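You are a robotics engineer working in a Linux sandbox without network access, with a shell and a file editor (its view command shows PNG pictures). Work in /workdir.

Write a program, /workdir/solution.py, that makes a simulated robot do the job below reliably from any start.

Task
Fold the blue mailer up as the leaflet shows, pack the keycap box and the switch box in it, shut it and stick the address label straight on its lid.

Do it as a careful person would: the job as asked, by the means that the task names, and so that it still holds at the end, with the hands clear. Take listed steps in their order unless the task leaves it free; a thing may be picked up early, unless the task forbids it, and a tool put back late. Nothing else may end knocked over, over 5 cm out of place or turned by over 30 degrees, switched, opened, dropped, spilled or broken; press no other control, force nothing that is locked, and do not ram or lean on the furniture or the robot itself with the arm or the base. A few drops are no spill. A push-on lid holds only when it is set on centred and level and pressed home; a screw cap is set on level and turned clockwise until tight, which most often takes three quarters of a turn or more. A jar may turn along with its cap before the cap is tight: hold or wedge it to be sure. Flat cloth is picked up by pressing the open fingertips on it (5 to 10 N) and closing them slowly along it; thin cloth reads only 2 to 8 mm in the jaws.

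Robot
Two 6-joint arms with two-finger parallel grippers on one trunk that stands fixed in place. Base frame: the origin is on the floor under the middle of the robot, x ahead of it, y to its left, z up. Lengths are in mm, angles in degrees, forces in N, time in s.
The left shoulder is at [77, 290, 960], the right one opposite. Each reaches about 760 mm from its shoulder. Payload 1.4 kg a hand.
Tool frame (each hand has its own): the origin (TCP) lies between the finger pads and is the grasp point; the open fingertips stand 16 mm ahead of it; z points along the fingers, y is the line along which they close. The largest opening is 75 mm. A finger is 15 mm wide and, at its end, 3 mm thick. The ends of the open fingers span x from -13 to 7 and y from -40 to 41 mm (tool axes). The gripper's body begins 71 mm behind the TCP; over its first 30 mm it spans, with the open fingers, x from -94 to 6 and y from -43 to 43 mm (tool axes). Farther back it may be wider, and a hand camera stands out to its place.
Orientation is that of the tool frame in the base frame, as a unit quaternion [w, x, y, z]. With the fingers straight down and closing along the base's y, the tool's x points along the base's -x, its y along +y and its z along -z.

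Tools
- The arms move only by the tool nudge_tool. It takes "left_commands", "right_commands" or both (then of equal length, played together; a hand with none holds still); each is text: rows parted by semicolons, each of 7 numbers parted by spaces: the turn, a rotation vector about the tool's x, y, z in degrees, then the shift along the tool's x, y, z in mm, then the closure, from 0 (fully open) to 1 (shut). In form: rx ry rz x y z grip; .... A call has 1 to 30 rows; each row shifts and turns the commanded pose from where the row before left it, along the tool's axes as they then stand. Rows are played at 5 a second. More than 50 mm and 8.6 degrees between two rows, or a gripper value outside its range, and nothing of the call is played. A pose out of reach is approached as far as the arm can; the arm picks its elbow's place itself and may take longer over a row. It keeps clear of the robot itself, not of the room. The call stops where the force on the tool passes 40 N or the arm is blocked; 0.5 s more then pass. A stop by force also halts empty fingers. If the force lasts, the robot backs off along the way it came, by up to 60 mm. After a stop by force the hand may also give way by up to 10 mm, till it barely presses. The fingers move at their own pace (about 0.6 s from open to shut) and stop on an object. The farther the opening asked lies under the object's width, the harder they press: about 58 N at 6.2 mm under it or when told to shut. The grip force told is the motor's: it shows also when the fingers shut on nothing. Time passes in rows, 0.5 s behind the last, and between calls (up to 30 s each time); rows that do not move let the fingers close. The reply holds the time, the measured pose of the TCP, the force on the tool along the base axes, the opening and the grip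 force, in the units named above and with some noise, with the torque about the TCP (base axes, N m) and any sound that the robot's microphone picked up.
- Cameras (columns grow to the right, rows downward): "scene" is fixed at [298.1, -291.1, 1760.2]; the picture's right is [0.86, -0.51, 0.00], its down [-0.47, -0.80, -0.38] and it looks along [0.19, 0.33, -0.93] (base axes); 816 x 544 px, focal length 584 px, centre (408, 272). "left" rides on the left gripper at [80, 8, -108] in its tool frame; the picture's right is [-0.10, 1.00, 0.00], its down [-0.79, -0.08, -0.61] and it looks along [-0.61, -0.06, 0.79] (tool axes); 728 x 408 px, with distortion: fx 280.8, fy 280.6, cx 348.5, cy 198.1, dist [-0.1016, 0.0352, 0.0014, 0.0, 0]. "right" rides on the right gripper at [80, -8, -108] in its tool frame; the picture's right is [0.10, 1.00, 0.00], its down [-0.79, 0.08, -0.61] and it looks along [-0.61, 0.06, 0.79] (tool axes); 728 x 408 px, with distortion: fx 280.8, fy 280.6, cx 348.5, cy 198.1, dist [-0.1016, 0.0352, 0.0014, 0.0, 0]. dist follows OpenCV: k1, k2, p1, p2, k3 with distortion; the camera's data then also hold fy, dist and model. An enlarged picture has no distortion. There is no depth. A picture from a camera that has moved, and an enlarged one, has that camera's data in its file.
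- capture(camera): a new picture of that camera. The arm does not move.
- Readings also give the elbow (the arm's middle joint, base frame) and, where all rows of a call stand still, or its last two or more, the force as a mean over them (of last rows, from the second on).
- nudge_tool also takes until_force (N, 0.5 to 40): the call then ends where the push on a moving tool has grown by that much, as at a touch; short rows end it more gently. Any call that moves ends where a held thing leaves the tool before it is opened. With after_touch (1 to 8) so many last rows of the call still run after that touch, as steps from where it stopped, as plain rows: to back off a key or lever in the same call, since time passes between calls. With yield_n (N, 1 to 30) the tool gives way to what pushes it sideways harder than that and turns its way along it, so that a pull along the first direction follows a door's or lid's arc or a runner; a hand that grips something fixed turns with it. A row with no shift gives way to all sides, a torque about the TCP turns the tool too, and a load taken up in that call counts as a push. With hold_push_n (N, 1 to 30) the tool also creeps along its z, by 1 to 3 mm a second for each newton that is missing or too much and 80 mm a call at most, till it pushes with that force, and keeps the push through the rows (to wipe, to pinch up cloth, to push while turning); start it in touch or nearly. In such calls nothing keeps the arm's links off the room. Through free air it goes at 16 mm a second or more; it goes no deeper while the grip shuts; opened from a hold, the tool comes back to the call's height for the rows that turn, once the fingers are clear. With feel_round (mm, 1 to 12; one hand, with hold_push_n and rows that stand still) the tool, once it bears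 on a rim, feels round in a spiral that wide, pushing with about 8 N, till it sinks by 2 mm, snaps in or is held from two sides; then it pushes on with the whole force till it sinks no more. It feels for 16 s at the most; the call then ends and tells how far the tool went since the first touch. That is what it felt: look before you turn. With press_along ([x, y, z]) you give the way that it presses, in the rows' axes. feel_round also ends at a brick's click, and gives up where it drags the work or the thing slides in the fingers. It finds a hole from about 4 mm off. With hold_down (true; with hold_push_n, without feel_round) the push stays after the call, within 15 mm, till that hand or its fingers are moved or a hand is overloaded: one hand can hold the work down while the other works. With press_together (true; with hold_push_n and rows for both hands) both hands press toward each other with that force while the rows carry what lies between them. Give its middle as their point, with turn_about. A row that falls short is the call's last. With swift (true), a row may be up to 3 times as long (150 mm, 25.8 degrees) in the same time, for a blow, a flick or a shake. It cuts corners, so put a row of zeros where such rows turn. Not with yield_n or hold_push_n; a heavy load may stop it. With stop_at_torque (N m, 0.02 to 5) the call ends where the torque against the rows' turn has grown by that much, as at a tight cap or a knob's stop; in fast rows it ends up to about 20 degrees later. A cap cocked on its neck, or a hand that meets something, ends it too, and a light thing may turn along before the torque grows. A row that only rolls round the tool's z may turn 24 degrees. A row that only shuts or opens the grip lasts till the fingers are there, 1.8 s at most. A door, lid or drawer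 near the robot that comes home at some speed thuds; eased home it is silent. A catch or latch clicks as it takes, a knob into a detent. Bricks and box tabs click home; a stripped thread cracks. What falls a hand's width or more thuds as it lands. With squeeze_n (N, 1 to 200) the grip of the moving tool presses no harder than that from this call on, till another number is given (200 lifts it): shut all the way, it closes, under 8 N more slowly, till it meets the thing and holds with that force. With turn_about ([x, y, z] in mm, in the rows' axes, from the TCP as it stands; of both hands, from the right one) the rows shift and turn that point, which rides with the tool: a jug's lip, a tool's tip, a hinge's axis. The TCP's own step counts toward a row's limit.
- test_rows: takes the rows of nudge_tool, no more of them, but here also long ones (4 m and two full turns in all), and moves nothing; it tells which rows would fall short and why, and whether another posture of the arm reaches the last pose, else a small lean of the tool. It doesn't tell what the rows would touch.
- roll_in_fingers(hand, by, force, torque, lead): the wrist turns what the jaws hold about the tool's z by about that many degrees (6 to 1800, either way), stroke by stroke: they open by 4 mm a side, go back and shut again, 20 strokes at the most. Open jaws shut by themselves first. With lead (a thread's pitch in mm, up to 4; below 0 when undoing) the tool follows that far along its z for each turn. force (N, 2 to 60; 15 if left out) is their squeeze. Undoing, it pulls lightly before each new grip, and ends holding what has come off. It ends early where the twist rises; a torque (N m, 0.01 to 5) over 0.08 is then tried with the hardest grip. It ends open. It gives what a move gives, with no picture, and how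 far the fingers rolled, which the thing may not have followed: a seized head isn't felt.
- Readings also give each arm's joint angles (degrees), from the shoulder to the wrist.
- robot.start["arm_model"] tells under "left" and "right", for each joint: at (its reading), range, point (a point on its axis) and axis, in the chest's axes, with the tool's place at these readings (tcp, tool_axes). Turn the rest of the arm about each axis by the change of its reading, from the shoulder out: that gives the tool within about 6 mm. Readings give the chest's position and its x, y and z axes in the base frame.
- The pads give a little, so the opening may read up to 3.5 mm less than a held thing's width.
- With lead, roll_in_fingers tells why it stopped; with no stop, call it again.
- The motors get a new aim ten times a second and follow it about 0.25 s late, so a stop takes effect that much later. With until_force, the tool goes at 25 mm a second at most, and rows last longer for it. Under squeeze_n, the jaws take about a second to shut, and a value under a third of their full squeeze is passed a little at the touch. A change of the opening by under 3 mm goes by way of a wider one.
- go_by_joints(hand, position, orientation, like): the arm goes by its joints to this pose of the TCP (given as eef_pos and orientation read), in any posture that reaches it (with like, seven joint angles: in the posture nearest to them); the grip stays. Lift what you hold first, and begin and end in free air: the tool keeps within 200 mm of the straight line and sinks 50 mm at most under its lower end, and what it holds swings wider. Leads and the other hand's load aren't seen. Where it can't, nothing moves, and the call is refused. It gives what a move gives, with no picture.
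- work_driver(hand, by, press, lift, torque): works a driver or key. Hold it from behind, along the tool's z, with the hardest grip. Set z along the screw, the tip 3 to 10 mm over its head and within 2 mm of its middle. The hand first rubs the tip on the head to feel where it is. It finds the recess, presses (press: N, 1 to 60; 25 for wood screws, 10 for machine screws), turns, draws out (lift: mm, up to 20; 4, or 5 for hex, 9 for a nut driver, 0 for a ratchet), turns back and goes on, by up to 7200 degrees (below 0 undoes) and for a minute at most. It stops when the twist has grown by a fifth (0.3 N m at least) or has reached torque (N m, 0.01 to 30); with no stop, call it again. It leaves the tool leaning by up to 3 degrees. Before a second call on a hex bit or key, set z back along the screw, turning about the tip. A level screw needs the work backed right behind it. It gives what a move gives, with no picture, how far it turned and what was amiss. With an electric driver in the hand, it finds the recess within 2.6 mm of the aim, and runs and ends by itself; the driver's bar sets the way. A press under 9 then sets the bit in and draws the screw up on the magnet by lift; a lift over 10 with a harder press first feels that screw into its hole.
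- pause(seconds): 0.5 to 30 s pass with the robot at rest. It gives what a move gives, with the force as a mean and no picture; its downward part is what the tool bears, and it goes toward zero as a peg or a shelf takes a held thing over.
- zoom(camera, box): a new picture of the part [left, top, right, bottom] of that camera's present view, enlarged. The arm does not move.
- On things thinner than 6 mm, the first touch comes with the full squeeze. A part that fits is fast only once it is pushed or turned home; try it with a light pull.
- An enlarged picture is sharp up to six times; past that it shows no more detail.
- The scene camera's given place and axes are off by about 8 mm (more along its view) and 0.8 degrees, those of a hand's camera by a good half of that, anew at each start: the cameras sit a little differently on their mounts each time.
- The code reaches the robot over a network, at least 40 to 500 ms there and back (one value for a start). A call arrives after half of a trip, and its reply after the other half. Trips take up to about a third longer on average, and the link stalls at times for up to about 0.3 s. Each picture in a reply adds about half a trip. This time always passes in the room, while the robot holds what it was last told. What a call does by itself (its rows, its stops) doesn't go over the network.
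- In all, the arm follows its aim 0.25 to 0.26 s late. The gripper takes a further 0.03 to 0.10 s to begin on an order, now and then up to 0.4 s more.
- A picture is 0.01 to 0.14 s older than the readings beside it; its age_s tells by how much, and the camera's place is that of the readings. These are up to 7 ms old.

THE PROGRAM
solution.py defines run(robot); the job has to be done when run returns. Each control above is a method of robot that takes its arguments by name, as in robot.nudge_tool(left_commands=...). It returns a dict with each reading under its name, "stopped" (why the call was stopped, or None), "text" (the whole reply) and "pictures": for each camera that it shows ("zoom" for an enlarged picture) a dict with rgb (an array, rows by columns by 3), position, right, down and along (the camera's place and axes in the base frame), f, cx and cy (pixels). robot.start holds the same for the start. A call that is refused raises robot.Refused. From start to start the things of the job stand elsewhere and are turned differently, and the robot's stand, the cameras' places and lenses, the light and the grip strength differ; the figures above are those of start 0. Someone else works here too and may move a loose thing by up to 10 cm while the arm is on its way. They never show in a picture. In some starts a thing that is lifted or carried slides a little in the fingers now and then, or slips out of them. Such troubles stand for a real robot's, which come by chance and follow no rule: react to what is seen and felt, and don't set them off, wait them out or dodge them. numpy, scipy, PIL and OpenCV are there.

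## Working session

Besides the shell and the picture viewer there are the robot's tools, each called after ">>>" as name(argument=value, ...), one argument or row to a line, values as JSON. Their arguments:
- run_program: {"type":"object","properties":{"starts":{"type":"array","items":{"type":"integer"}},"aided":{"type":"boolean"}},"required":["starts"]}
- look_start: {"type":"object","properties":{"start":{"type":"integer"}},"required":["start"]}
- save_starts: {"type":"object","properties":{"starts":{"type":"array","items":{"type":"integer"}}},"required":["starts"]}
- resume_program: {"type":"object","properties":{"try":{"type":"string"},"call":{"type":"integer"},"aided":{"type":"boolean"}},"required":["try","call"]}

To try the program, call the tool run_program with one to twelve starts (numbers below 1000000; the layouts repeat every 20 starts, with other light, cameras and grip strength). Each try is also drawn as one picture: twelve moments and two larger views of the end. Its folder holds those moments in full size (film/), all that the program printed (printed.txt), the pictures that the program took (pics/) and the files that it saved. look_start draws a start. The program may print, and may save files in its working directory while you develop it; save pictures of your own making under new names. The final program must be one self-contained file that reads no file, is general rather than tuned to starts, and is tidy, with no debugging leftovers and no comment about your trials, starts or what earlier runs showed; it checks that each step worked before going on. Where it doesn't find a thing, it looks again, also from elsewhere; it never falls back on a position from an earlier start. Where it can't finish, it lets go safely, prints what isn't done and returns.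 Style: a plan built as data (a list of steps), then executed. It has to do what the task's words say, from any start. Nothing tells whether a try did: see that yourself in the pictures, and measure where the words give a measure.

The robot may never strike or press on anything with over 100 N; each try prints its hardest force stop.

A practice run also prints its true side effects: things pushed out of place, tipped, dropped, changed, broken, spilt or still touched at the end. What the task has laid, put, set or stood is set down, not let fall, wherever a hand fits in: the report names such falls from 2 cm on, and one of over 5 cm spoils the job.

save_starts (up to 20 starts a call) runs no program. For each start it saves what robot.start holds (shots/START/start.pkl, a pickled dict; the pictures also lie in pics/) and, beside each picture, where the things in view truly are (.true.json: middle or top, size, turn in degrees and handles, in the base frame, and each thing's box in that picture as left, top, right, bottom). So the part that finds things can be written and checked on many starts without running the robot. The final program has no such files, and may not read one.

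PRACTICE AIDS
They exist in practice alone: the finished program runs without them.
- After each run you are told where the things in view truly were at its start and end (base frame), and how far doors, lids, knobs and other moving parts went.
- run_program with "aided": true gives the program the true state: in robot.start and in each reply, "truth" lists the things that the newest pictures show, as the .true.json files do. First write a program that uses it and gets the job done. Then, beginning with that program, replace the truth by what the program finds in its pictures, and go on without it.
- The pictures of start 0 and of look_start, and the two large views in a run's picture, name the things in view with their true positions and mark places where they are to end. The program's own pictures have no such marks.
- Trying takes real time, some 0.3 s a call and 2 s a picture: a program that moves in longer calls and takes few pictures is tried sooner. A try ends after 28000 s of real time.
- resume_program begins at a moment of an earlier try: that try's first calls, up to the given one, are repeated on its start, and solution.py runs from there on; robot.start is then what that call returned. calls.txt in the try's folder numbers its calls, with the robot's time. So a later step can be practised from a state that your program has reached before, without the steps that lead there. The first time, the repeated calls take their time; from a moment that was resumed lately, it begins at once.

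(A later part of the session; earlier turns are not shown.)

```bash
cd /workdir && cat src/bench.py
```

```text
# ---------------------------------------------------------------- working at the table

Site = collections.namedtuple("Site", "place room score")
LEAST_ROOM = -3.0    # room is counted from a safe distance, so a little less than none will do
USUAL_SITE = np.array([380.0, 70, -90])
SITE_GRID = np.mgrid[-120:136:15, -180:181:15, -75:76:7.5].reshape(3, -1).T


def parking(side, eye):
    """The tool's pose, out of the way, at which an arm hides least of the table from an eye."""
    spots = np.mgrid[200:701:25, -330:371:25, 750:751].reshape(3, -1).T
    weights = np.exp(-((spots[:, :2] - (400, 40)) ** 2).sum(1) / 250 ** 2)
    postures = [np.array([-swing, 0, 92, 78, 90, 0.0]) for swing in range(20, 91, 10)]
    hidden = [weights @ shaded(eye, spots, shading_balls(side, q, JAWS)) / weights.sum() - q[0] / 5000 for q in postures]
    return forward(side, postures[np.argmin(hidden)])[0]


class Bench(Body):
    """The robot at its table: it looks at the mailer, and moves in a thing's frame, clear of what stands there."""

    def __init__(self, robot):
        super().__init__(robot)
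        self.things = {}
        self.doubts = [{}]    # the sets of angles, one of which holds if the present stroke fails
        self.exits = {side: [] for side in SIGN}
        self.parking = {side: parking(side, self.lenses["scene"].told[:3, 3]) for side in SIGN}

    def angle(self, crease):
        return self.belief.get(crease)[0]

    def card(self):
        return apply(self.belief.mailer(), card_points(self.belief.angles()))

    def blocks(self, but=None):
        return [thing for name, thing in self.things.items() if name != but] + panel_blocks(self.belief.mailer(), self.belief.angles())

    def support(self, points):
        return self.things["clutter"].support(points).min(-1)

    # Planning

    def posture(self, side, aim, frame):
        """The room to an arm's limits at an aim, its balls, and its balls as the motors are told it."""
        q, room = inverse(side, inv(self.belief.base(side)) @ frame @ aim.T)
        read = q - self.belief.bend(side, USUAL_TORQUE)
        led = read + yielding(side, q, frame[..., :3, :3] @ aim.force)
        return np.minimum(room, range_room(read)), arm_balls(side, q, aim.opening), arm_balls(side, led, aim.opening)

    def margin(self, side, aims, frame, partner=None, blocks=None):
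        """How much room (mm or degrees) a stroke has to the arm's limits, the things, the table's edge and the other hand's aim.

        frame may be a stack of frames.
        """
        gaps = []
        for aim in aims:
            room, balls, led = self.posture(side, aim, frame)
            gaps += [room - 3, clearance(balls, TRUNK + (blocks or list(self.things.values()))) - 5, clearance(led, TRUNK) - 19]
            if aim.force[2] < -4:
                gaps.append(self.support(balls[..., :4, :3]))
            if partner:
                _, others, others_led = self.posture(OTHER[side], partner, frame)
                gaps += [arm_gap(led, others) - 20, arm_gap(led, others_led) - 4]
        return np.min(gaps, 0)

    def best_site(self, now, gaps, dragged, best, enough=16.0):
        """The site at which the least of some gaps (functions of sites) is widest, that gap and a score; near sites count for more."""
        sites = np.r_[[now], USUAL_SITE + SITE_GRID + wrap(now - USUAL_SITE, 7.5) * Z]
        costs = sum(np.linalg.norm((sites - site) * (1, 1, 3), axis=1) / 50 for site in (now, USUAL_SITE))
        costs += dragged * 10 * np.abs(sites - now)[:, 2]
        costs[0] -= 3
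        choice = None
        for batch in np.split(np.argsort(costs), [1, 50, 250, 1000, 3000]):
            least = np.full(len(batch), enough)
            for gap in gaps:
                if len(batch) and enough - costs[batch[0]] > best:
                    least = np.minimum(least, gap(sites[batch]))
                hopeful = (least - costs[batch] > best) & (least > LEAST_ROOM)
                batch, least = batch[hopeful], least[hopeful]
            if len(batch):
                i = np.argmax(least - costs[batch])
                best, choice = least[i] - costs[batch[i]], (sites[batch[i]], least[i])
        return choice and Site(*choice, best)

    def site_for(self, work, dragged=False, best=-40.0, stay=False):
        """The best site of the mailer for some strokes, and its score. Each is given as a hand, its aims and the other hand's aim.

        A mailer that is dragged under the fingertips hardly turns.
        """
        now, card = self.belief.get("mailer"), card_points(self.belief.angles())

        def free(sites):
            gap = np.min([thing.distance(apply(standing(sites, 8), card)).min(-1) for thing in self.things.values()], 0)
            return np.minimum(gap, 4 * gap)

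        def room(side, aim, partner):
            return lambda sites: self.margin(side, [aim], standing(sites), partner)

        slack = 18 - min(free(now), 10)
        gaps = [room(side, aim, None) for side, aims, _ in work for aim in aims[::-1]]
        gaps += [free, lambda sites: self.support(apply(standing(sites), rectangle(60, 50)))]
        gaps += [lambda sites, share=share: free(now + share * (sites - now)) + slack for share in (0.2, 0.4, 0.6, 0.8)]
        gaps += [room(side, aim, partner) for side, aims, partner in work if partner for aim in aims]
        return Site(now, min(gap(now[None])[0] for gap in gaps), 0) if stay else self.best_site(now, gaps, dragged, best)

    # Moving

    def reach(self, side, aims, frame=None):
        """Take a hand to the first aim of a stroke; the other hand makes room if it is free."""
        self.leave(side)
        arm, other = self.arms[side], OTHER[side]
        arm.frame = self.belief.mailer() if frame is None else frame
        aims = [aim.placed(arm.frame) for aim in aims]
        if not self.exits[other] and clearance(np.array([self.balls(side, aim) for aim in aims]), [], self.balls(other)).min() < 30:
            self.park(other)
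        self.travel(side, aims[0], self.blocks())

    def approach(self, side, aims):
        """Reach a stroke's first aim and see from there where the mailer is."""
        self.reach(side, aims)
        if not self.look(side) and self.belief.fit.wrong and not self.exits[OTHER[side]]:
            self.belief.loosen("mailer", (15, 15, 6))
            if not self.look(side):
                raise Trouble("the mailer isn't where it was")
        self.arms[side].frame = self.belief.mailer()

    def stroke(self, side, aims, speed=80.0):
        self.move(side, [aim.placed(self.arms[side].frame) for aim in aims], speed)

    def lead(self, side, aims, speed, most=22.0):
        """Make a stroke that leads a flap. If the fingertips fall too far behind, the flap has caught: they go back the way they came."""
        for count in range(3, len(aims) + 3, 3):
            self.stroke(side, aims[count - 3:count], speed)
            if self.lag(side) > most:
                self.stroke(side, aims[:count][-2::-1], 100)
                raise Trouble("the flap caught on something")

    def pinch(self, side, aims, force):
        """Play one row for each aim, with jaws that squeeze this hard; gives their opening."""
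        aims = [aim.placed(self.arms[side].frame) for aim in aims]
        self.play(side, [(aim, self.belief.joints(side, aim.T)) for aim in aims], squeeze_n=force)
        return self.arms[side].opening

    def take_hold(self, hold):
        self.approach(hold.side, hold.way)
        self.close_on(hold)

    def close_on(self, hold):
        side, aim = hold.side, hold.aim
        self.exits[side] = [(0, 0, 0), hold.outside]
        if hold.force:
            self.stroke(side, [hold.way[0], aim.but(8 * Z), aim.but(1.5 * Z), aim.but(1.5 * Z, force=-hold.force * Z), aim.but(1.5 * Z, force=hold.way[1].force)], 110)
            return
        self.stroke(side, hold.way, 100)
        self.settle(side)
        if not 1 < self.pinch(side, [aim.but(opening=opening) for opening in (24, 11, 0, 0, 0)], 50) < 6:
            raise Trouble(f"the {side} hand didn't get hold of the card")
        self.belief.loosen("mailer", (4, 4, 1.5))
        for crease, angle in hold.bends.items():
            self.belief.expect(crease, angle, 5)

    def leave(self, side, opening=0.0):
        """Let go of the card, if a hand holds it."""
        arm, shifts, self.exits[side] = self.arms[side], self.exits[side], []
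        if shifts:
            opening = max(opening, arm.aim.opening, 34.0 * (arm.aim.opening < arm.opening - 0.7))
            self.move(side, [arm.aim.but(arm.frame[:3, :3] @ shift, opening) for shift in shifts], 150)

    def withdraw(self, side):
        """Let go, and draw a hand out from among the card, wherever a stroke has left it."""
        self.leave(side)
        aim = self.arms[side].aim
        ways = [aim.but()] + [aim.back(back).but(up * Z) for back, up in ((40, 10), (70, 10), (40, 50), (0, 80))]
        ways = [way for way in ways if inverse(side, way.T)[1] > 0 and clearance(self.balls(side, way), TRUNK, self.balls(OTHER[side])) > 0]
        if ways:
            self.move(side, [max(ways, key=lambda way: min(clearance(self.balls(side, way), self.blocks()), 10))], 120)

    def park(self, side):
        self.leave(side)
        if np.linalg.norm(self.arms[side].aim.T[:3, 3] - self.parking[side][:3, 3]) > 40:
            self.travel(side, Aim(self.parking[side], self.arms[side].aim.opening), self.blocks())

    def release(self, side, shift):
        """Open the jaws a little round a load that has been set down, and draw them away."""
        arm = self.arms[side]
        arm.load, opening = NO_LOAD, min(arm.opening + 10, JAWS)
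        self.move(side, [arm.aim.but(), arm.aim.but(opening=opening), arm.aim.but(shift, opening)], 150)

    def let_go(self):
        """Put a load back where it came from, and take both hands off the work and out of the way."""
        for side, arm in self.arms.items():
            self.withdraw(side)
            if len(arm.load):
                self.travel(side, arm.origin.but(35 * Z), self.blocks())
                self.move(side, [arm.origin], 80)
                self.release(side, 45 * Z)
        for side in SIGN:
            self.park(side)

    def drag(self, side, here, there):
        """Take what a hand grips or presses on over the table, from one site to another."""
        arm = self.arms[side]
        start, moves = arm.aim, [standing(site) @ inv(standing(here)) for site in np.linspace(here, there, 3)]
        pull = 0.55 * start.force[2] * unit((start.T - moves[-1] @ start.T)[:3, 3])
        self.move(side, [Aim(D @ start.T, start.opening, start.force + pull) for D in moves] + [start.placed(moves[-1])], 90)
        arm.frame = moves[-1] @ arm.frame

    def carry(self, side, work):
        """Take the mailer to a site for some work, with the hand that grips it or presses on it."""
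        arm = self.arms[side]
        for count in range(4):
            now, start = self.belief.get("mailer"), arm.aim
            if count and self.site_for(work, stay=True).room > 6:
                return
            site = self.site_for(work + [(side, [start.placed(inv(self.belief.mailer()))], None)], start.force.any())
            if not site:
                raise NoRoom
            if np.allclose(site.place, now):
                return
            if not self.exits[OTHER[side]]:
                self.park(OTHER[side])
            self.drag(side, now, site.place)
            doubt = 0.15 * (site.place - now) * start.force.any()
            self.belief.x[self.belief.index["mailer"]] = site.place - doubt
            self.belief.loosen("mailer", (8, 8, 4) + np.abs(doubt))
            if not self.look("scene") and start.force.any() and not self.search_near(80):
                raise Trouble("the mailer didn't come along")

    # Looking

    def look(self, name, scans=None, outcomes=({},)):
        """Bring the belief up to date from one picture. Gives whether the mailer and the creases in scans were seen.

        scans names creases and the angles that each may have; outcomes are whole sets of angles, of which one holds.
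        """
        view = self.picture(name, self.card() if name == "scene" else None, 30)
        before = {side: self.belief.tool(side, arm.wanted) for side, arm in self.arms.items()}
        for crease in CREASES:
            self.belief.loosen(crease, 1.5 * (abs(self.angle(crease)) > 1))
        trials = [self.belief.supposing(outcome) for outcome in outcomes]
        best = max(trials, key=lambda trial: (trial.see_mailer(view), trial.fit.score))
        self.belief.fit, seen = best.fit, best.fit.good
        if not seen:
            return False
        self.belief = best
        for crease, candidates in (scans or {}).items():
            angle = scan_crease(view, inv(self.camera(view)) @ best.mailer(), best.angles(), crease, candidates)
            if angle is None:
                seen = False
            elif abs(angle - self.angle(crease)) > 4:
                best.expect(crease, angle, 2)
        for side, arm in self.arms.items():
            change = best.tool(side, arm.wanted) @ inv(before[side])
            arm.aim, arm.frame = arm.aim.placed(change), change @ arm.frame
        return seen

    def peer(self, side, point, distance=110.0, skip=0):
        """Take a hand to where its camera has a good view of a point; False if it can't."""
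        frame = pose(standing(WORKSPACE)[:3, :3], point)
        aims = [hand(side, (0, 0, 0), (azimuth, 0, lean), JAWS).back(distance) for lean in (5, 25, 45) for azimuth in (0, 45, 90)]
        aims = [aim for aim in aims if self.margin(side, [aim], frame) > 10 and clearance(self.balls(side, aim.placed(frame)), self.blocks()) > 15]
        if len(aims) > skip:
            self.reach(side, [aims[skip]], frame)
        return len(aims) > skip

    def unshade(self, points, share=0.2):
        """Park the free arms that hide more than a share of some points from the scene camera."""
        for side, arm in self.arms.items():
            if not self.exits[side] and shaded(self.lenses["scene"].told[:3, 3], points, shading_balls(side, arm.q, arm.opening)).mean() > share:
                self.park(side)

    def inspect(self, side, scans=None, outcomes=({},)):
        """Look at the mailer with one camera after another, till it and the creases in scans are seen."""
        self.belief.loosen("mailer", (4, 4, 2))
        if self.look(side, scans, outcomes):
            return
        self.belief.loosen("mailer", (10, 10, 4))
        self.unshade(self.card())
        if self.look("scene", scans, outcomes):
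            return
        self.locate()
        for side in SIGN:
            if self.peer(side, apply(self.belief.mailer(), (0, 0, 50))) and self.look(side, scans, outcomes):
                return
        raise Trouble("the mailer can't be made out")

    def confirm(self, side, creases, least, most, complaint):
        """See that creases are folded at least so far; if they don't seem to be, a second look from elsewhere decides."""
        scans = {crease: np.arange(0, most + 1, 2.0) for crease in creases}
        for again in (False, True):
            if again:
                self.peer(side, apply(self.belief.mailer(), (0, 0, 50)))
                for crease in creases:
                    self.belief.loosen(crease, 5)
            self.inspect(side, scans)
            if min(map(self.angle, creases)) >= least:
                return
        raise Trouble(complaint)

    def locate(self):
        """Search for the mailer with both arms out of the way."""
        self.let_go()
        return self.search_near(130)

    def search_near(self, span):
        """Search the scene camera's picture for the mailer, round its last place."""
        belief = self.belief
        view = self.picture("scene", self.card(), span + 20)
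        finds = [find_mailer(view, self.camera(view), belief.mailer(), {**belief.angles(), **doubt}, span, np.arange(-40, 41, 4)) for doubt in self.doubts]
        belief.expect("mailer", site_of(max(finds, key=lambda find: find[1])[0]), (8, 8, 3))
        for crease in CREASES:
            belief.loosen(crease, 4 * (abs(self.angle(crease)) > 1))
        return self.look("scene", outcomes=self.doubts)
```

```bash
cd /workdir && sed -n 1,330p src/job.py
```

```text
# ---------------------------------------------------------------- the steps

WALL_ANGLES = np.arange(0, 100, 2.0)


def box_block(name, top):
    size = BOXES[name][0]
    return Block(top @ pose(p=(0, 0, -size[2] / 2)), size)


def feeder_block(label):
    return Block(label @ pose(p=(0, LABEL_TO_FEEDER, -FEEDER[2] / 2)), FEEDER)


def while_held(side, aims, hold):
    """The work of making a stroke while the other hand has a hold."""
    return [(side, aims, hold.aim), (hold.side, hold.way, None)]


class Job(Bench):
    """The steps of the job. Each raises Trouble unless it has seen, heard or felt that it worked."""

    cramped = False

    def attempt(self, name, step, arguments, again=False):
        """Try a step once; gives whether it worked."""
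        try:
            if again:
                self.recover()
            step(self, *arguments)
        except (Trouble, self.robot.Refused) as trouble:
            self.cramped = isinstance(trouble, NoRoom)
            print(f"Could not {name}: {trouble}.")
            return False
        self.doubts = [{}]
        return True

    def recover(self):
        """Get ready to try a step again."""
        self.belief.loosen("mailer", (10, 10, 4))
        if "clutter" in self.things and not self.locate():
            raise Trouble("the mailer can't be made out")
        self.doubts = [{}]
        if self.cramped:
            self.clear_boxes(150)

    def find_blank(self):
        for side in SIGN:
            self.reset(side, self.parking[side])
        view = self.picture("scene")
        T, _ = find_mailer(view, self.camera(view), standing(WORKSPACE), {}, 320, np.arange(-180, 180, 4))
        self.belief.expect("mailer", site_of(T), (8, 8, 3))
        if not self.look("scene"):
            raise Trouble("the flat mailer isn't in sight")
        self.survey(view)

    def survey(self, view=None):
        """Find what else stands on the table."""
        view = view or self.picture("scene")
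        camera, known = self.camera(view), [apply(self.belief.mailer(), EDGES[name][0]) for name in PANELS]
        for name, (size, _) in BOXES.items():
            top, match = find_box(view, camera, standing(WORKSPACE, size[2]), name, 450)
            if match > 0.6:
                self.things[name] = box_block(name, top)
                known.append(apply(top, cuboid(size)))
        label, match = find_label(view, camera, standing(WORKSPACE, FEEDER[2]), 420, np.arange(-180, 180, 6), True)
        if match > 0.72:
            self.things.update(feeder=feeder_block(label), label=Block(label, (*LABEL, 10)))
            known += [apply(label, cuboid(FEEDER) + (0, LABEL_TO_FEEDER, 0)), apply(label, rectangle(*LABEL))]
        self.things["clutter"] = Clutter(view, camera, known)

    def find_things(self):
        """Survey the table anew, search for what is hidden, and slide boxes off the blank."""
        self.survey()
        for name in BOXES:
            if name not in self.things:
                self.sight_box(name)
        if "label" not in self.things:
            self.sight_label()
        for _ in range(2):
            self.clear_boxes(8)

    def sight_fingertips(self, side):
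        """Hold the open fingertips over the blank till the hand's camera sees them plainly."""
        for y, lean, azimuth in itertools.product((50, 0), (-8, 8, 22), (90, 60, 120, 20)):
            sight = 60 * np.tan(np.radians(31 + lean))
            aim = hand(side, (sight * sin(azimuth), y - sight * cos(azimuth), 60), (azimuth, 0, lean), JAWS)
            if self.margin(side, [aim], self.belief.mailer()) > 10:
                self.reach(side, [aim])
                if self.see_fingertips(side):
                    return
                self.look(side)
                self.belief.loosen(side + " mount", (1, 1, 1, 0.1, 0.1, 0.1))
        raise Trouble(f"the {side} hand's camera doesn't see the fingertips")

    def calibrate(self, side):
        """Look at the blank from several sides, to learn where the hand truly is."""
        self.sight_fingertips(side)
        stances = itertools.product((-60, -15, 30, 75, 120), (-28, 0, 30), (-8, 15, 42))
        poses = np.array([self.belief.mailer() @ hand(side, (0, 60, 0), stance).back(100).T for stance in stances])
        joints, room = inverse(side, poses)[0], self.margin(side, [Aim(np.eye(4), JAWS)], poses)
        novelty = np.where(np.minimum(room, clearance(arm_balls(side, joints, JAWS), [TABLE]) - 15) > 12, 1000.0, -1)
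        looks = int(self.look(side))
        for _ in range(10):
            novelty = np.minimum(novelty, np.linalg.norm((joints - self.arms[side].q) * (1, 1, 1, 1, 1.5, 0.4), axis=1))
            self.reach(side, [Aim(np.eye(4), JAWS)], poses[novelty.argmax()])
            looks += self.look(side)
            if looks > 5:
                return self.park(side)
        raise Trouble(f"the {side} hand's camera didn't see enough")

    def handles(self):
        """The holds by which the mailer can be moved as it now is: grips if there is room for one, else fingertips pressed on it."""
        grips = [wall_hold(side) for side in SIGN if self.angle("front") > 60]
        grips += [lid_hold(side, lean, self.belief.angles()) for side in SIGN for lean in LID_LEANS
                  if self.angle("back") > 62 and self.angle(side + " wing") < 30]
        if self.angle("lid") > 75:
            return [top_hold(side) for side in SIGN]
        if any(self.angle("back") > 30 or self.margin(grip.side, grip.way, self.belief.mailer()) > 0 for grip in grips):
            return grips
        return [floor_hold(side) for side in SIGN]

    def rate(self, work, *choices, dragged=False):
        """The best score that a site has for some work, and the arguments, one of each choice, that give it."""
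        best, chosen = -40.0, None
        for arguments in itertools.product(*choices):
            site = self.site_for(work(*arguments), dragged, best + 1)
            if site:
                best, chosen = site.score, arguments
        return best, chosen

    def choose(self, work, *choices):
        """The arguments with which some work is best done; earlier ones count for more."""
        _, chosen = self.rate(work, *choices, dragged=not any(self.exits.values()) and self.handles()[0].force > 0)
        if chosen is None:
            raise NoRoom
        return chosen

    def bring(self, work, hold=None):
        """Move the mailer to where there is room for some work, and take a hold on it there."""
        work = work + ([(hold.side, hold.way, None)] if hold else [])
        now, handles = self.belief.mailer(), self.handles()
        site = self.site_for(work, handles[0].force > 0)
        if not site:
            raise NoRoom
        carries = hold and any(np.allclose(hold.aim.T, handle.aim.T) for handle in handles) and self.margin(hold.side, hold.way, now) > 3
        if not carries and not np.allclose(site.place, site_of(now)):
            handle = max(handles, key=lambda handle: min(self.margin(handle.side, handle.way, np.array([now, standing(site.place)])).min(), 16))
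            self.take_hold(handle)
            self.carry(handle.side, work + [(handle.side, handle.way, None)])
            self.leave(handle.side)
        if hold:
            self.take_hold(hold)
        if carries:
            self.carry(hold.side, work)

    def bend_flap(self, flap, enough, tilts):
        """Nip a flap between its edge and its crease and lever it up, a little higher each time."""
        def work(tilt, x, side):
            return [(side, nip_landing(side, flap, x)[::3] + [nip(side, flap, x, tilt)], None)]

        manners = itertools.cycle(((-2, 10), (-3, 13), (-1.5, 16), (-1, 8.5), (-4, 12), (-2.5, 22)))
        slant, squeeze = next(manners)
        for count in range(20):
            before = self.angle(flap)
            if before >= enough:
                return
            if not count or self.site_for(work(tilt, x, side), stay=True).room < LEAST_ROOM:
                tilt, x, side = self.choose(work, tilts, (25, -25), SIGN)
                self.bring(work(tilt, x, side))
                self.approach(side, nip_landing(side, flap, x))
            landing, levering = nip_landing(side, flap, x, slant), nip_levering(side, flap, x, slant, tilt)
            self.reach(side, landing + levering[::5])
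            self.exits[side] = [(0, 0, 0), (0, 0, 55)]
            self.stroke(side, landing, 100)
            opening = min(self.pinch(side, levering, squeeze) + 10, JAWS)
            self.stroke(side, [levering[-1].but(3 * Z, opening), levering[-1].but(15 * Z, opening), landing[0]], 150)
            self.exits[side] = []
            self.belief.loosen(flap, 10)
            self.inspect(side, {flap: WALL_ANGLES})
            if self.angle(flap) < before + 3:
                slant, squeeze = next(manners)
        raise Trouble("the flap doesn't stay up")

    def raise_front(self):
        """Push the front wall in as far as it goes, so that it springs back to upright."""
        def work(stance, lean, side):
            return while_held(side, front_push(side, lean, now)[::2], braced_hold(OTHER[side], stance))

        now = self.angle("front")
        stance, lean, side = self.choose(work, ((15, 48, 5), (0, 36, -5)), (16, 28), SIGN)
        way = front_push(side, lean, now)
        self.bring(work(stance, lean, side), braced_hold(OTHER[side], stance))
        self.approach(side, way)
        self.doubts = [{"front": angle} for angle in (20, 40, 60, 80)]
        self.belief.expect("front", 82, 6)
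        self.stroke(side, way[:-4], 50)
        for aim in way[-4:]:
            self.stroke(side, [aim], 50)
        self.wait(6)
        self.stroke(side, [way[-5].but(-4 * Y), way[-5].but((0, -20, 45))], 300)
        self.leave(OTHER[side])
        self.confirm(side, ["front"], 75, 96, "the front wall leans out")

    def lead_lid(self, first, last, seconds):
        """Lead the lid by its tuck flap along a part of its arc, keep it there and come back with it."""
        def work(stance, lean, side, first=first, last=last):
            return while_held(side, lid_arc(side, lean)[last:first:-2], flap_hold(OTHER[side], stance))

        def gripping(side):
            return [(side, tuck_hold(side, self.belief.angles()).way, None)]

        choices = ((0, 32, 22), (0, 32, -5)), (3, 18)
        side = next((side for side, arm in self.arms.items() if self.exits[side] and not arm.aim.force.any()), None)
        if not side:
            side = max(SIGN, key=lambda side: self.rate(gripping, [side])[0] + self.rate(work, *choices, [side], [4], [11])[0])
            self.bring([], tuck_hold(side, self.belief.angles()))
        stance, lean, _ = self.choose(work, *choices, [side])
        arc = lid_arc(side, lean)
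        self.carry(side, work(stance, lean, side))
        self.take_hold(flap_hold(OTHER[side], stance))
        self.doubts = [{"back": back, "lid": 4, "tuck": tuck} for back in (0, 20, 40, 60, 80) for tuck in (10, 50)]
        self.stroke(side, arc[first:last + 1], 100)
        self.wait(seconds)
        self.stroke(side, [aim.but() for aim in arc[last - 1:last // 2:-1]], 150)
        return side

    def lift_lid(self):
        """Bend the back wall till the lid stays clear of the table."""
        side = self.lead_lid(0, 7, 2)
        for crease, angle, spread in (("back", 58, 5), ("lid", 3, 4), ("tuck", 47, 5)):
            self.belief.expect(crease, angle, spread)
        self.park(OTHER[side])

    def raise_back(self):
        """Lead the lid over to the front as far as it goes, so that the back wall springs back to upright."""
        side = self.lead_lid(4, 11, 9)
        self.exits[side] = [(0, 0, 0), (0, -22, 55)]
        self.leave(side)
        for crease, angle, spread in (("back", 80, 5), ("lid", 6, 4), ("tuck", 12, 10)):
            self.belief.expect(crease, angle, spread)
        self.leave(OTHER[side])
        self.peer(side, apply(self.belief.mailer(), (0, 0, 70)))
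        self.confirm(side, ["back"], 74, 96, "the back wall leans out")

    def fold_ears(self, side):
        """Sweep the ears of one side in, while the other hand holds the front wall upright."""
        other = OTHER[side]
        held = wall_grip(other, 88).but(force=(0, 0, -4))
        sweeps = {"front": ear_sweep(side, "front", 88), "back": ear_sweep(side, "back", self.angle("back"))}
        self.bring([(side, sweeps["front"] + sweeps["back"], held)], wall_hold(other))
        self.stroke(other, [held])
        self.belief.expect("front", 88, 2)
        for wall, sweep in sweeps.items():
            ear = f"{side} {wall} ear"
            if self.angle(ear) < 82:
                self.approach(side, sweep)
                self.stroke(side, sweep)
                self.wait(4)
                self.stroke(side, [aim.but() for aim in sweep[-2:3:-1]] + [sweep[4].but(mirrored(side, (30, 0, 50)))], 150)
                self.belief.expect(ear, 90, 8)
                self.belief.loosen("mailer", (2, 2, 1.5))
        self.leave(other)
        self.belief.expect("front", 81, 2)
        self.belief.expect("back", 68, 5)
        self.peer(other, apply(self.belief.mailer(), mirrored(side, (30, 0, 50))))
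        self.confirm(other, [f"{side} {wall} ear" for wall in sweeps], 80, 120, "an ear sprang back")

    def press_home(self, side):
        """Squeeze a rolled side flat and slide the jaws down it, till its tab is heard to click."""
        clicks = self.clicks
        for count in range(4):
            if count:
                self.pinch(side, [side_grip(side, 11)] * 6, 60)
                self.stroke(side, [side_grip(side, 11, 14), side_grip(side, 26, 14)])
            if self.pinch(side, [side_grip(side, 21)] * 6, 60) < 5:
                break
            self.pinch(side, [side_grip(side, 21)] * 2, 7)
            with contextlib.suppress(Stopped):
                self.stroke(side, [side_grip(side, height, 0, force) for height, force in ((15, 3), (10, 8), (9, 13), (9, 13), (9, 13))], 40)
            if self.clicks > clicks:
                return
        raise Trouble("the side's tab didn't click home")

    def fold_side(self, side):
        """Tip the mailer by its lid, get under a side's flap, roll it over the ears and push it home."""
        def held(lean):
            """The lid stays back till the flap is past its wing."""
            back = self.angle("back")
            return lid_grip(other, lean, back, min(self.angle("lid"), 86 - back))

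        def upright(lean):
            return lid_grip(other, lean, 89, 11 * first).but(force=-0.5 * Z)

        def straightening(lean):
            return [lid_grip(other, lean, 90, lid) for lid in ((-19, 0) if first else (0,))]

        def work(lean):
            return [(side, under + roll[:-4:2], held(lean)), (side, roll[-5::2] + [side_grip(side, 9)], upright(lean)),
                    (other, [held(lean).placed(side_lifted(side)), upright(lean), *straightening(lean)] + lid_hold(other, lean, self.belief.angles()).way, None)]

        other, creases = OTHER[side], [f"{side} {part}" for part in ("outer", "top", "inner")]
        flat, roll = bool(self.angle(side + " outer") < 20), flap_roll(side, self.angle(side + " inner") > 25)
        first, under = "back" not in self.belief.locked, under_flap(side) if flat else [roll[0].back(40)]
        lean, = self.choose(work, LID_LEANS)
        self.bring(work(lean), lid_hold(other, lean, self.belief.angles()))
        self.reach(side, under)
        if flat:
            self.stroke(other, [held(lean).placed(side_lifted(side))])
            self.stroke(side, under)
        self.stroke(other, [held(lean).but(force=-0.5 * Z)])
        self.doubts = [dict(zip(creases, angles)) for angles in ((3, 1, 1), (40, 2, 2), (53, 47, 57), (90, 81, 99))]
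        self.lead(side, under[-1:] + roll[:-4], 60)
        self.stroke(other, [upright(lean)])
        self.stroke(side, roll[-4:], 60)
        self.exits[side] = [(0, 0, 4), (0, -25, 70)]
        self.press_home(side)
        self.doubts = [{}]
        for crease, angle in zip(creases + ["back", side + " front ear", side + " back ear"], (89.6, 83, 96, 90.5, 89.5, 89.5)):
            self.belief.lock(crease, angle)
        self.stroke(other, straightening(lean), 120)
        self.belief.expect("lid", 0, 3)
        self.leave(side)
        self.leave(other)
        self.inspect(side)

    def views_of_table(self):
        """Pictures of the table, each with the site that it looks at: first the scene camera's, then the hands'."""
```

```bash
cd /workdir && sed -n 331,640p src/job.py
```

```text
        self.unshade(apply(standing(WORKSPACE), np.mgrid[-350:351:50, -250:251:50, 0:1].reshape(3, -1).T), 0.05)
        yield self.picture("scene"), WORKSPACE
        for (x, y), side in itertools.product(((500, 220), (300, 220), (450, 0)), SIGN):
            if self.peer(side, (x, y * SIGN[side], TABLE_Z), 200):
                yield self.picture(side), (x, y * SIGN[side], -90)

    def sight_box(self, name):
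        for view, site in self.views_of_table():
            top, match = find_box(view, self.camera(view), standing(site, BOXES[name][0][2]), name, 450)
            if match > 0.6:
                self.things[name] = box_block(name, top)
                return
        raise Trouble(f"the {name} isn't in sight")

    def approach_box(self, name, side, aim, frame):
        """Reach an aim over a box and see from there where the box is."""
        self.reach(side, [aim.but(opening=70)], frame)
        view = self.picture(side)
        top, match = find_box(view, self.camera(view), standing(site_of(frame), BOXES[name][0][2]), name, 130)
        if match < 0.55 or np.abs(wrap(site_of(top) - site_of(frame))).max() > 20:
            raise Trouble(f"the {name} isn't where it was")
        self.things[name], self.arms[side].frame = box_block(name, top), standing(site_of(top))

    def slide_box(self, name, worth):
        """Drag a box under the fingertips, to the site that is worth most among those to which the way is clear."""
        def free(sites):
            points = apply(standing(sites, 12), rim)
            return np.min([block.distance(points).min(-1) for block in blocks] + [self.support(points)], 0)

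        now, blocks = site_of(self.things[name].T), self.blocks(but=name)
        rim = np.mgrid[-1:2, -2:3, 0:1].reshape(3, -1).T * np.divide(BOXES[name][0], (2, 4, 1))
        sites = now + np.mgrid[-160:161:20, -160:161:20, 0:1].reshape(3, -1).T
        sites = sites[np.min([free(now + share * (sites - now)) for share in np.linspace(0.1, 1, 7)], 0) > min(free(now) - 1, 12)]
        values = worth(sites) - np.linalg.norm(sites - now, axis=1) / 20
        stances = itertools.product(range(-90, 181, 30), (0, -20, 20), (0, -20, 20, 40))
        holds = [box_press(side, stance, y) for stance in stances for side in SIGN for y in (0, -15, 15)]
        rooms = np.array([min(self.margin(hold.side, hold.way, standing(now), blocks=blocks), 14) + hold.aim.T[2, 3] / 8 for hold in holds])
        best = np.argsort(-rooms)[:24:2]
        rooms = np.array([np.minimum(self.margin(holds[i].side, holds[i].way, standing(sites), blocks=blocks), rooms[i] - 4) for i in best])
        row, column = np.unravel_index((np.minimum(rooms, 5 * rooms) + values).argmax(), rooms.shape)
        hold, shift = holds[best[row]], sites[column] - now
        if rooms[row, column] < 3 * LEAST_ROOM:
            raise Trouble(f"the {name} can't be reached")
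        if shift.any():
            self.approach_box(name, hold.side, hold.way[0], standing(now))
            self.close_on(hold)
            self.drag(hold.side, now, now + shift)
            self.things[name].T[:3, 3] += shift
            self.leave(hold.side)
            self.sight_box(name)

    def clear_boxes(self, distance):
        """Slide those boxes out of the mailer's way that lie within a distance of it."""
        def away(sites):
            card = np.concatenate([self.card(), apply(standing(USUAL_SITE), card_points({}))])
            return cdist(sites[:, :2], card[:, :2]).min(1).clip(max=140) / 4

        for name in BOXES:
            if name in self.things and not self.is_packed(name) and self.things[name].distance(self.card()).min() < distance:
                self.slide_box(name, away)
                self.inspect("scene")

    def is_packed(self, name):
        corners = apply(inv(self.belief.mailer()) @ self.things[name].T, rectangle(*BOXES[name][0][:2]))
        return (np.abs(corners[:, :2]) < (79, 56)).all()

    def pick_box(self, name, side, frame, lean):
        size, aim, arm = BOXES[name][0], box_grip(side, lean, 70), self.arms[side]
        self.approach_box(name, side, aim.but(45 * Z), frame)
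        self.stroke(side, [aim.but(30 * Z), aim], 100)
        self.settle(side)
        if abs(self.pinch(side, [aim.but(opening=0)] * 6, 16) - size[0]) > 4:
            self.stroke(side, [aim, aim.but(45 * Z)], 200)
            raise Trouble(f"the {name} isn't between the jaws")
        arm.load, arm.origin = Block(inv(arm.aim.T) @ self.things.pop(name).T, size).balls(), arm.aim
        self.stroke(side, [aim.but(35 * Z, 0)])

    def put_box(self, name, side, way):
        arm = self.arms[side]
        self.approach(side, way)
        if arm.opening < BOXES[name][0][0] - 5:
            arm.load = NO_LOAD
            raise Trouble(f"the {name} slipped out")
        self.stroke(side, way)
        self.release(side, arm.frame[:3, :3] @ (0, -15, 80))
        self.belief.loosen("mailer", (6, 6, 3))

    def pack(self, name, half):
        """Lay a box in one half of the mailer."""
        def rooms(sites):
            return np.array([self.margin(side, [box_grip(side, lean, 70).but(z * Z) for z in (0, 45)], standing(sites + turn * Z), blocks=blocks)
                             for side, turn, lean in grips])

        size, grips = BOXES[name][0], list(itertools.product((half, OTHER[half]), (0, 180), (33, 27, 40)))
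        self.sight_box(name)
        if self.is_packed(name):
            del self.things[name]
            return
        blocks = self.blocks(but=name)
        for _ in range(3):
            if rooms(site_of(self.things[name].T)).max() < 8:
                self.slide_box(name, lambda sites: rooms(sites).max(0).clip(max=25))
        room = rooms(site_of(self.things[name].T)).clip(max=15)
        if room.max() < 0:
            raise Trouble(f"the {name} can't be gripped")
        side, turn, lean = grips[room.argmax()]
        way = box_lowering(side, lean, size, half)
        if self.margin(side, way, self.belief.mailer()) < 4:
            self.bring([(side, way, None)])
            return self.pack(name, half)
        self.pick_box(name, side, standing(site_of(self.things[name].T) + turn * Z), lean)
        self.put_box(name, side, way)
        self.peer(side, apply(self.belief.mailer(), (0, 0, 50)))
        self.inspect(side)
        view = self.picture(side)
        top, match = find_box(view, self.camera(view), self.belief.mailer() @ pose(p=(0, 0, size[2] + CARD / 2)), name, 40)
        self.things[name] = box_block(name, top)
        if match < 0.5 or not self.is_packed(name):
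            raise Trouble(f"the {name} doesn't lie in the mailer")
        del self.things[name]

    def fold_tuck(self):
        """Lean the lid forward and sweep its tuck flap over with one finger."""
        def leaning(lean, side):
            return lid_grip(OTHER[side], lean, 90, 22).but(force=-2 * Z)

        def work(lean, side):
            held = leaning(lean, side)
            return [(side, tuck_sweep(side, 22), held), (OTHER[side], [held] + lid_hold(OTHER[side], lean, self.belief.angles()).way, None)]

        lean, side = self.choose(work, LID_LEANS, SIGN)
        other, sweep = OTHER[side], tuck_sweep(side, 22)
        self.bring(work(lean, side), lid_hold(other, lean, self.belief.angles()))
        self.doubts = [{"lid": 8, "tuck": tuck} for tuck in (5, 35, 65)]
        self.stroke(other, [leaning(lean, side)])
        self.belief.expect("lid", 20, 3)
        self.belief.loosen("mailer", (4, 4, 2))
        self.look("scene")
        self.reach(side, sweep)
        self.stroke(side, sweep, 70)
        self.exits[side] = [(0, 0, 0), (0, 0, 60)]
        self.wait(2)
        self.leave(side, JAWS)
        self.leave(other)
        self.belief.expect("lid", 10, 5)
        self.belief.expect("tuck", 66, 6)
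        self.confirm(other, ["tuck"], 50, 100, "the tuck flap sprang back")

    def fold_wing(self, side):
        """Sweep a wing round with one finger and pinch it to the lid, while the other hand holds the front wall."""
        def work(lean):
            return [(side, wing_sweep(side, lean, lid)[::2] + wing_exit(side, lean, lid), held)]

        other, wing, lid = OTHER[side], side + " wing", self.angle("lid")
        held = wall_grip(other, 86).but(force=-4 * Z)
        lean, = self.choose(work, LID_LEANS)
        sweep, shut = wing_sweep(side, lean, lid), wing_grip(side, lean, lid)
        self.bring(work(lean), wall_hold(other))
        self.stroke(other, [held])
        self.approach(side, sweep)
        self.doubts = [{wing: angle} for angle in (0, 50, 96)]
        self.stroke(side, sweep, 70)
        self.pinch(side, [sweep[-1].toward(shut, share) for share in np.linspace(0.15, 1, 7)], 200)
        self.wait(2)
        self.stroke(side, wing_exit(side, lean, lid), 120)
        self.belief.expect(wing, 96, 6)
        self.belief.loosen("lid", 4)
        self.leave(other)
        self.confirm(other, [wing], 90, 120, "the wing sprang back")

    def tuck_in(self):
        """Take the lid and its bent tuck flap between the fingertips, and lead them down till the flap is behind the front wall."""
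        def work(side):
            return [(side, tuck_sweep(side, lid, tuck) + lid_closing(side, lid), None)]

        lid, tuck = self.angle("lid"), self.angle("tuck")
        side, = self.choose(work, SIGN)
        self.bring(work(side))
        self.approach(side, tuck_sweep(side, lid, tuck) + lid_closing(side, lid))
        self.doubts = [{"lid": angle, "tuck": 88 if angle > 60 else 70} for angle in (90, 78, 65, 52, 35, 18)]
        self.stroke(side, tuck_sweep(side, lid, tuck), 60)
        self.stroke(side, lid_closing(side, lid), 60)
        self.exits[side] = [(0, 0, 0), (0, 15, 60)]
        return side

    def shut(self):
        """Tuck the lid in, keep it pressed, and see that it stays down by itself."""
        if self.angle("lid") < 62:
            side = self.tuck_in()
        else:
            side = max(SIGN, key=lambda side: self.margin(side, top_hold(side).way, self.belief.mailer()))
            self.take_hold(top_hold(side))
        self.wait(5)
        self.leave(side)
        self.belief.loosen("mailer", (8, 8, 3))
        self.inspect(side, outcomes=self.doubts if len(self.doubts) > 1 else [{"lid": 90}, {"lid": 75}])
        if self.angle("lid") < 85:
            raise Trouble("the lid isn't shut")

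    def sight_label(self):
        for view, site in self.views_of_table():
            label, match = find_label(view, self.camera(view), standing(site, FEEDER[2]), 420, np.arange(-180, 180, 6), True)
            if match > 0.72:
                self.things.update(feeder=feeder_block(label), label=Block(label, (*LABEL, 10)))
                return
        raise Trouble("the label isn't in sight")

    def pick_label(self, side, stance):
        """Scoop the label's free end up with the lower finger, pinch it and peel it off the feeder."""
        scoop = label_scoop(side, stance)
        self.reach(side, scoop, self.things["label"].T)
        view = self.picture(side)
        self.arms[side].frame, match = find_label(view, self.camera(view), self.things["label"].T, 20, np.arange(-12, 13, 4))
        if match < 0.55:
            raise Trouble("the label isn't where it was")
        self.stroke(side, scoop[1:3], 60)
        self.settle(side)
        self.stroke(side, scoop[3:], 40)
        self.pinch(side, [label_grip(side, stance, -25, z, opening) for z, opening in ((4, 20), (6, 14), (7, 9), (8, 4), (9, 0), (9, 0), (9, 0))], 20)
        self.stroke(side, [label_grip(side, stance, -20, 35), label_grip(side, stance, -25, 75)], 40)
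        if self.arms[side].opening < 0.2:
            raise Trouble("the label isn't between the jaws")
        del self.things["label"]

    def stick_label(self):
        """Lay the label on the lid, pin it there while the jaws let go, and press it on."""
        def presses(side):
            return [top_hold(side, LABEL_PLACE[0], LABEL_PLACE[1] + y, 34, 6) for y in (26, 0, -26)]

        def work(pin, grip):
            side, _, lean = grip
            laying, other = label_laying(side, lean), OTHER[side]
            return [(side, laying + [laying[-1].but((0, -40, 0))], None), (other, label_hold(other, pin).way, laying[-1])]

        def room(grip):
            side, tilt, lean = grip
            blocks = [thing for name, thing in self.things.items() if name not in ("label", "feeder")]
            return self.margin(side, label_scoop(side, (90, tilt, lean)), self.things["label"].T, blocks=blocks)

        self.sight_label()
        grips = itertools.product(SIGN, (-58, -52, -45), range(-30, 41, 10))
        grips = sorted(grips, key=lambda grip: abs(grip[2] - 10) / 8 + grip[1] / 3 - min(room(grip), 12))
        pin, grip = self.choose(work, ((110, 0, 40), (90, 15, 40), (130, 10, 35)), [grip for grip in grips[:5] if room(grip) > LEAST_ROOM])
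        side, tilt, lean = grip
        other, laying = OTHER[side], label_laying(side, lean)
        self.bring(work(pin, grip))
        self.pick_label(side, (90, tilt, lean))
        self.reach(side, laying)
        self.stroke(side, laying, 40)
        self.exits[side] = [(0, 0, 0), (0, -9, -5), (0, -31, 0), (0, -40, 35)]
        self.take_hold(label_hold(other, pin))
        self.stroke(side, [laying[-1].but(opening=10)], 40)
        self.park(side)
        self.leave(other)
        for pair in zip(presses(other), presses(side)):
            self.take_hold(max(pair, key=lambda press: min(self.margin(press.side, press.way, self.belief.mailer()), 6)))
        self.let_go()


PLAN = [
    ("find the mailer", Job.find_blank, ()),
    ("calibrate the left arm", Job.calibrate, ("left",)),
    ("calibrate the right arm", Job.calibrate, ("right",)),
    ("find the boxes and the label", Job.find_things, ()),
    ("bend the front wall's edge up", Job.bend_flap, ("front", 11, (22, 18))),
    ("raise the front wall", Job.raise_front, ()),
    ("stand the tuck flap up", Job.bend_flap, ("tuck", 48, (40, 30))),
    ("lift the lid", Job.lift_lid, ()),
    ("raise the back wall", Job.raise_back, ()),
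    ("fold the left ears in", Job.fold_ears, ("left",)),
    ("fold the right ears in", Job.fold_ears, ("right",)),
    ("fold the left side", Job.fold_side, ("left",)),
    ("fold the right side", Job.fold_side, ("right",)),
    ("pack the keycap box", Job.pack, ("keycap box", "left")),
    ("pack the switch box", Job.pack, ("switch box", "right")),
    ("fold the tuck flap over", Job.fold_tuck, ()),
    ("fold the right wing in", Job.fold_wing, ("right",)),
    ("fold the left wing in", Job.fold_wing, ("left",)),
    ("shut the lid", Job.shut, ()),
    ("stick the label on", Job.stick_label, ()),
]


TRIES = 4


def run(robot):
    job = Job(robot)
    for number, (name, step, arguments) in enumerate(PLAN):
        if not any(job.attempt(name, step, arguments, again=count > 0) for count in range(TRIES)):
            job.attempt("let go", Job.let_go, ())
            print("Not done: " + "; ".join(name for name, _, _ in PLAN[number:]) + ".")
            return
    print("Done: the mailer is folded, packed, shut and labelled.")
```

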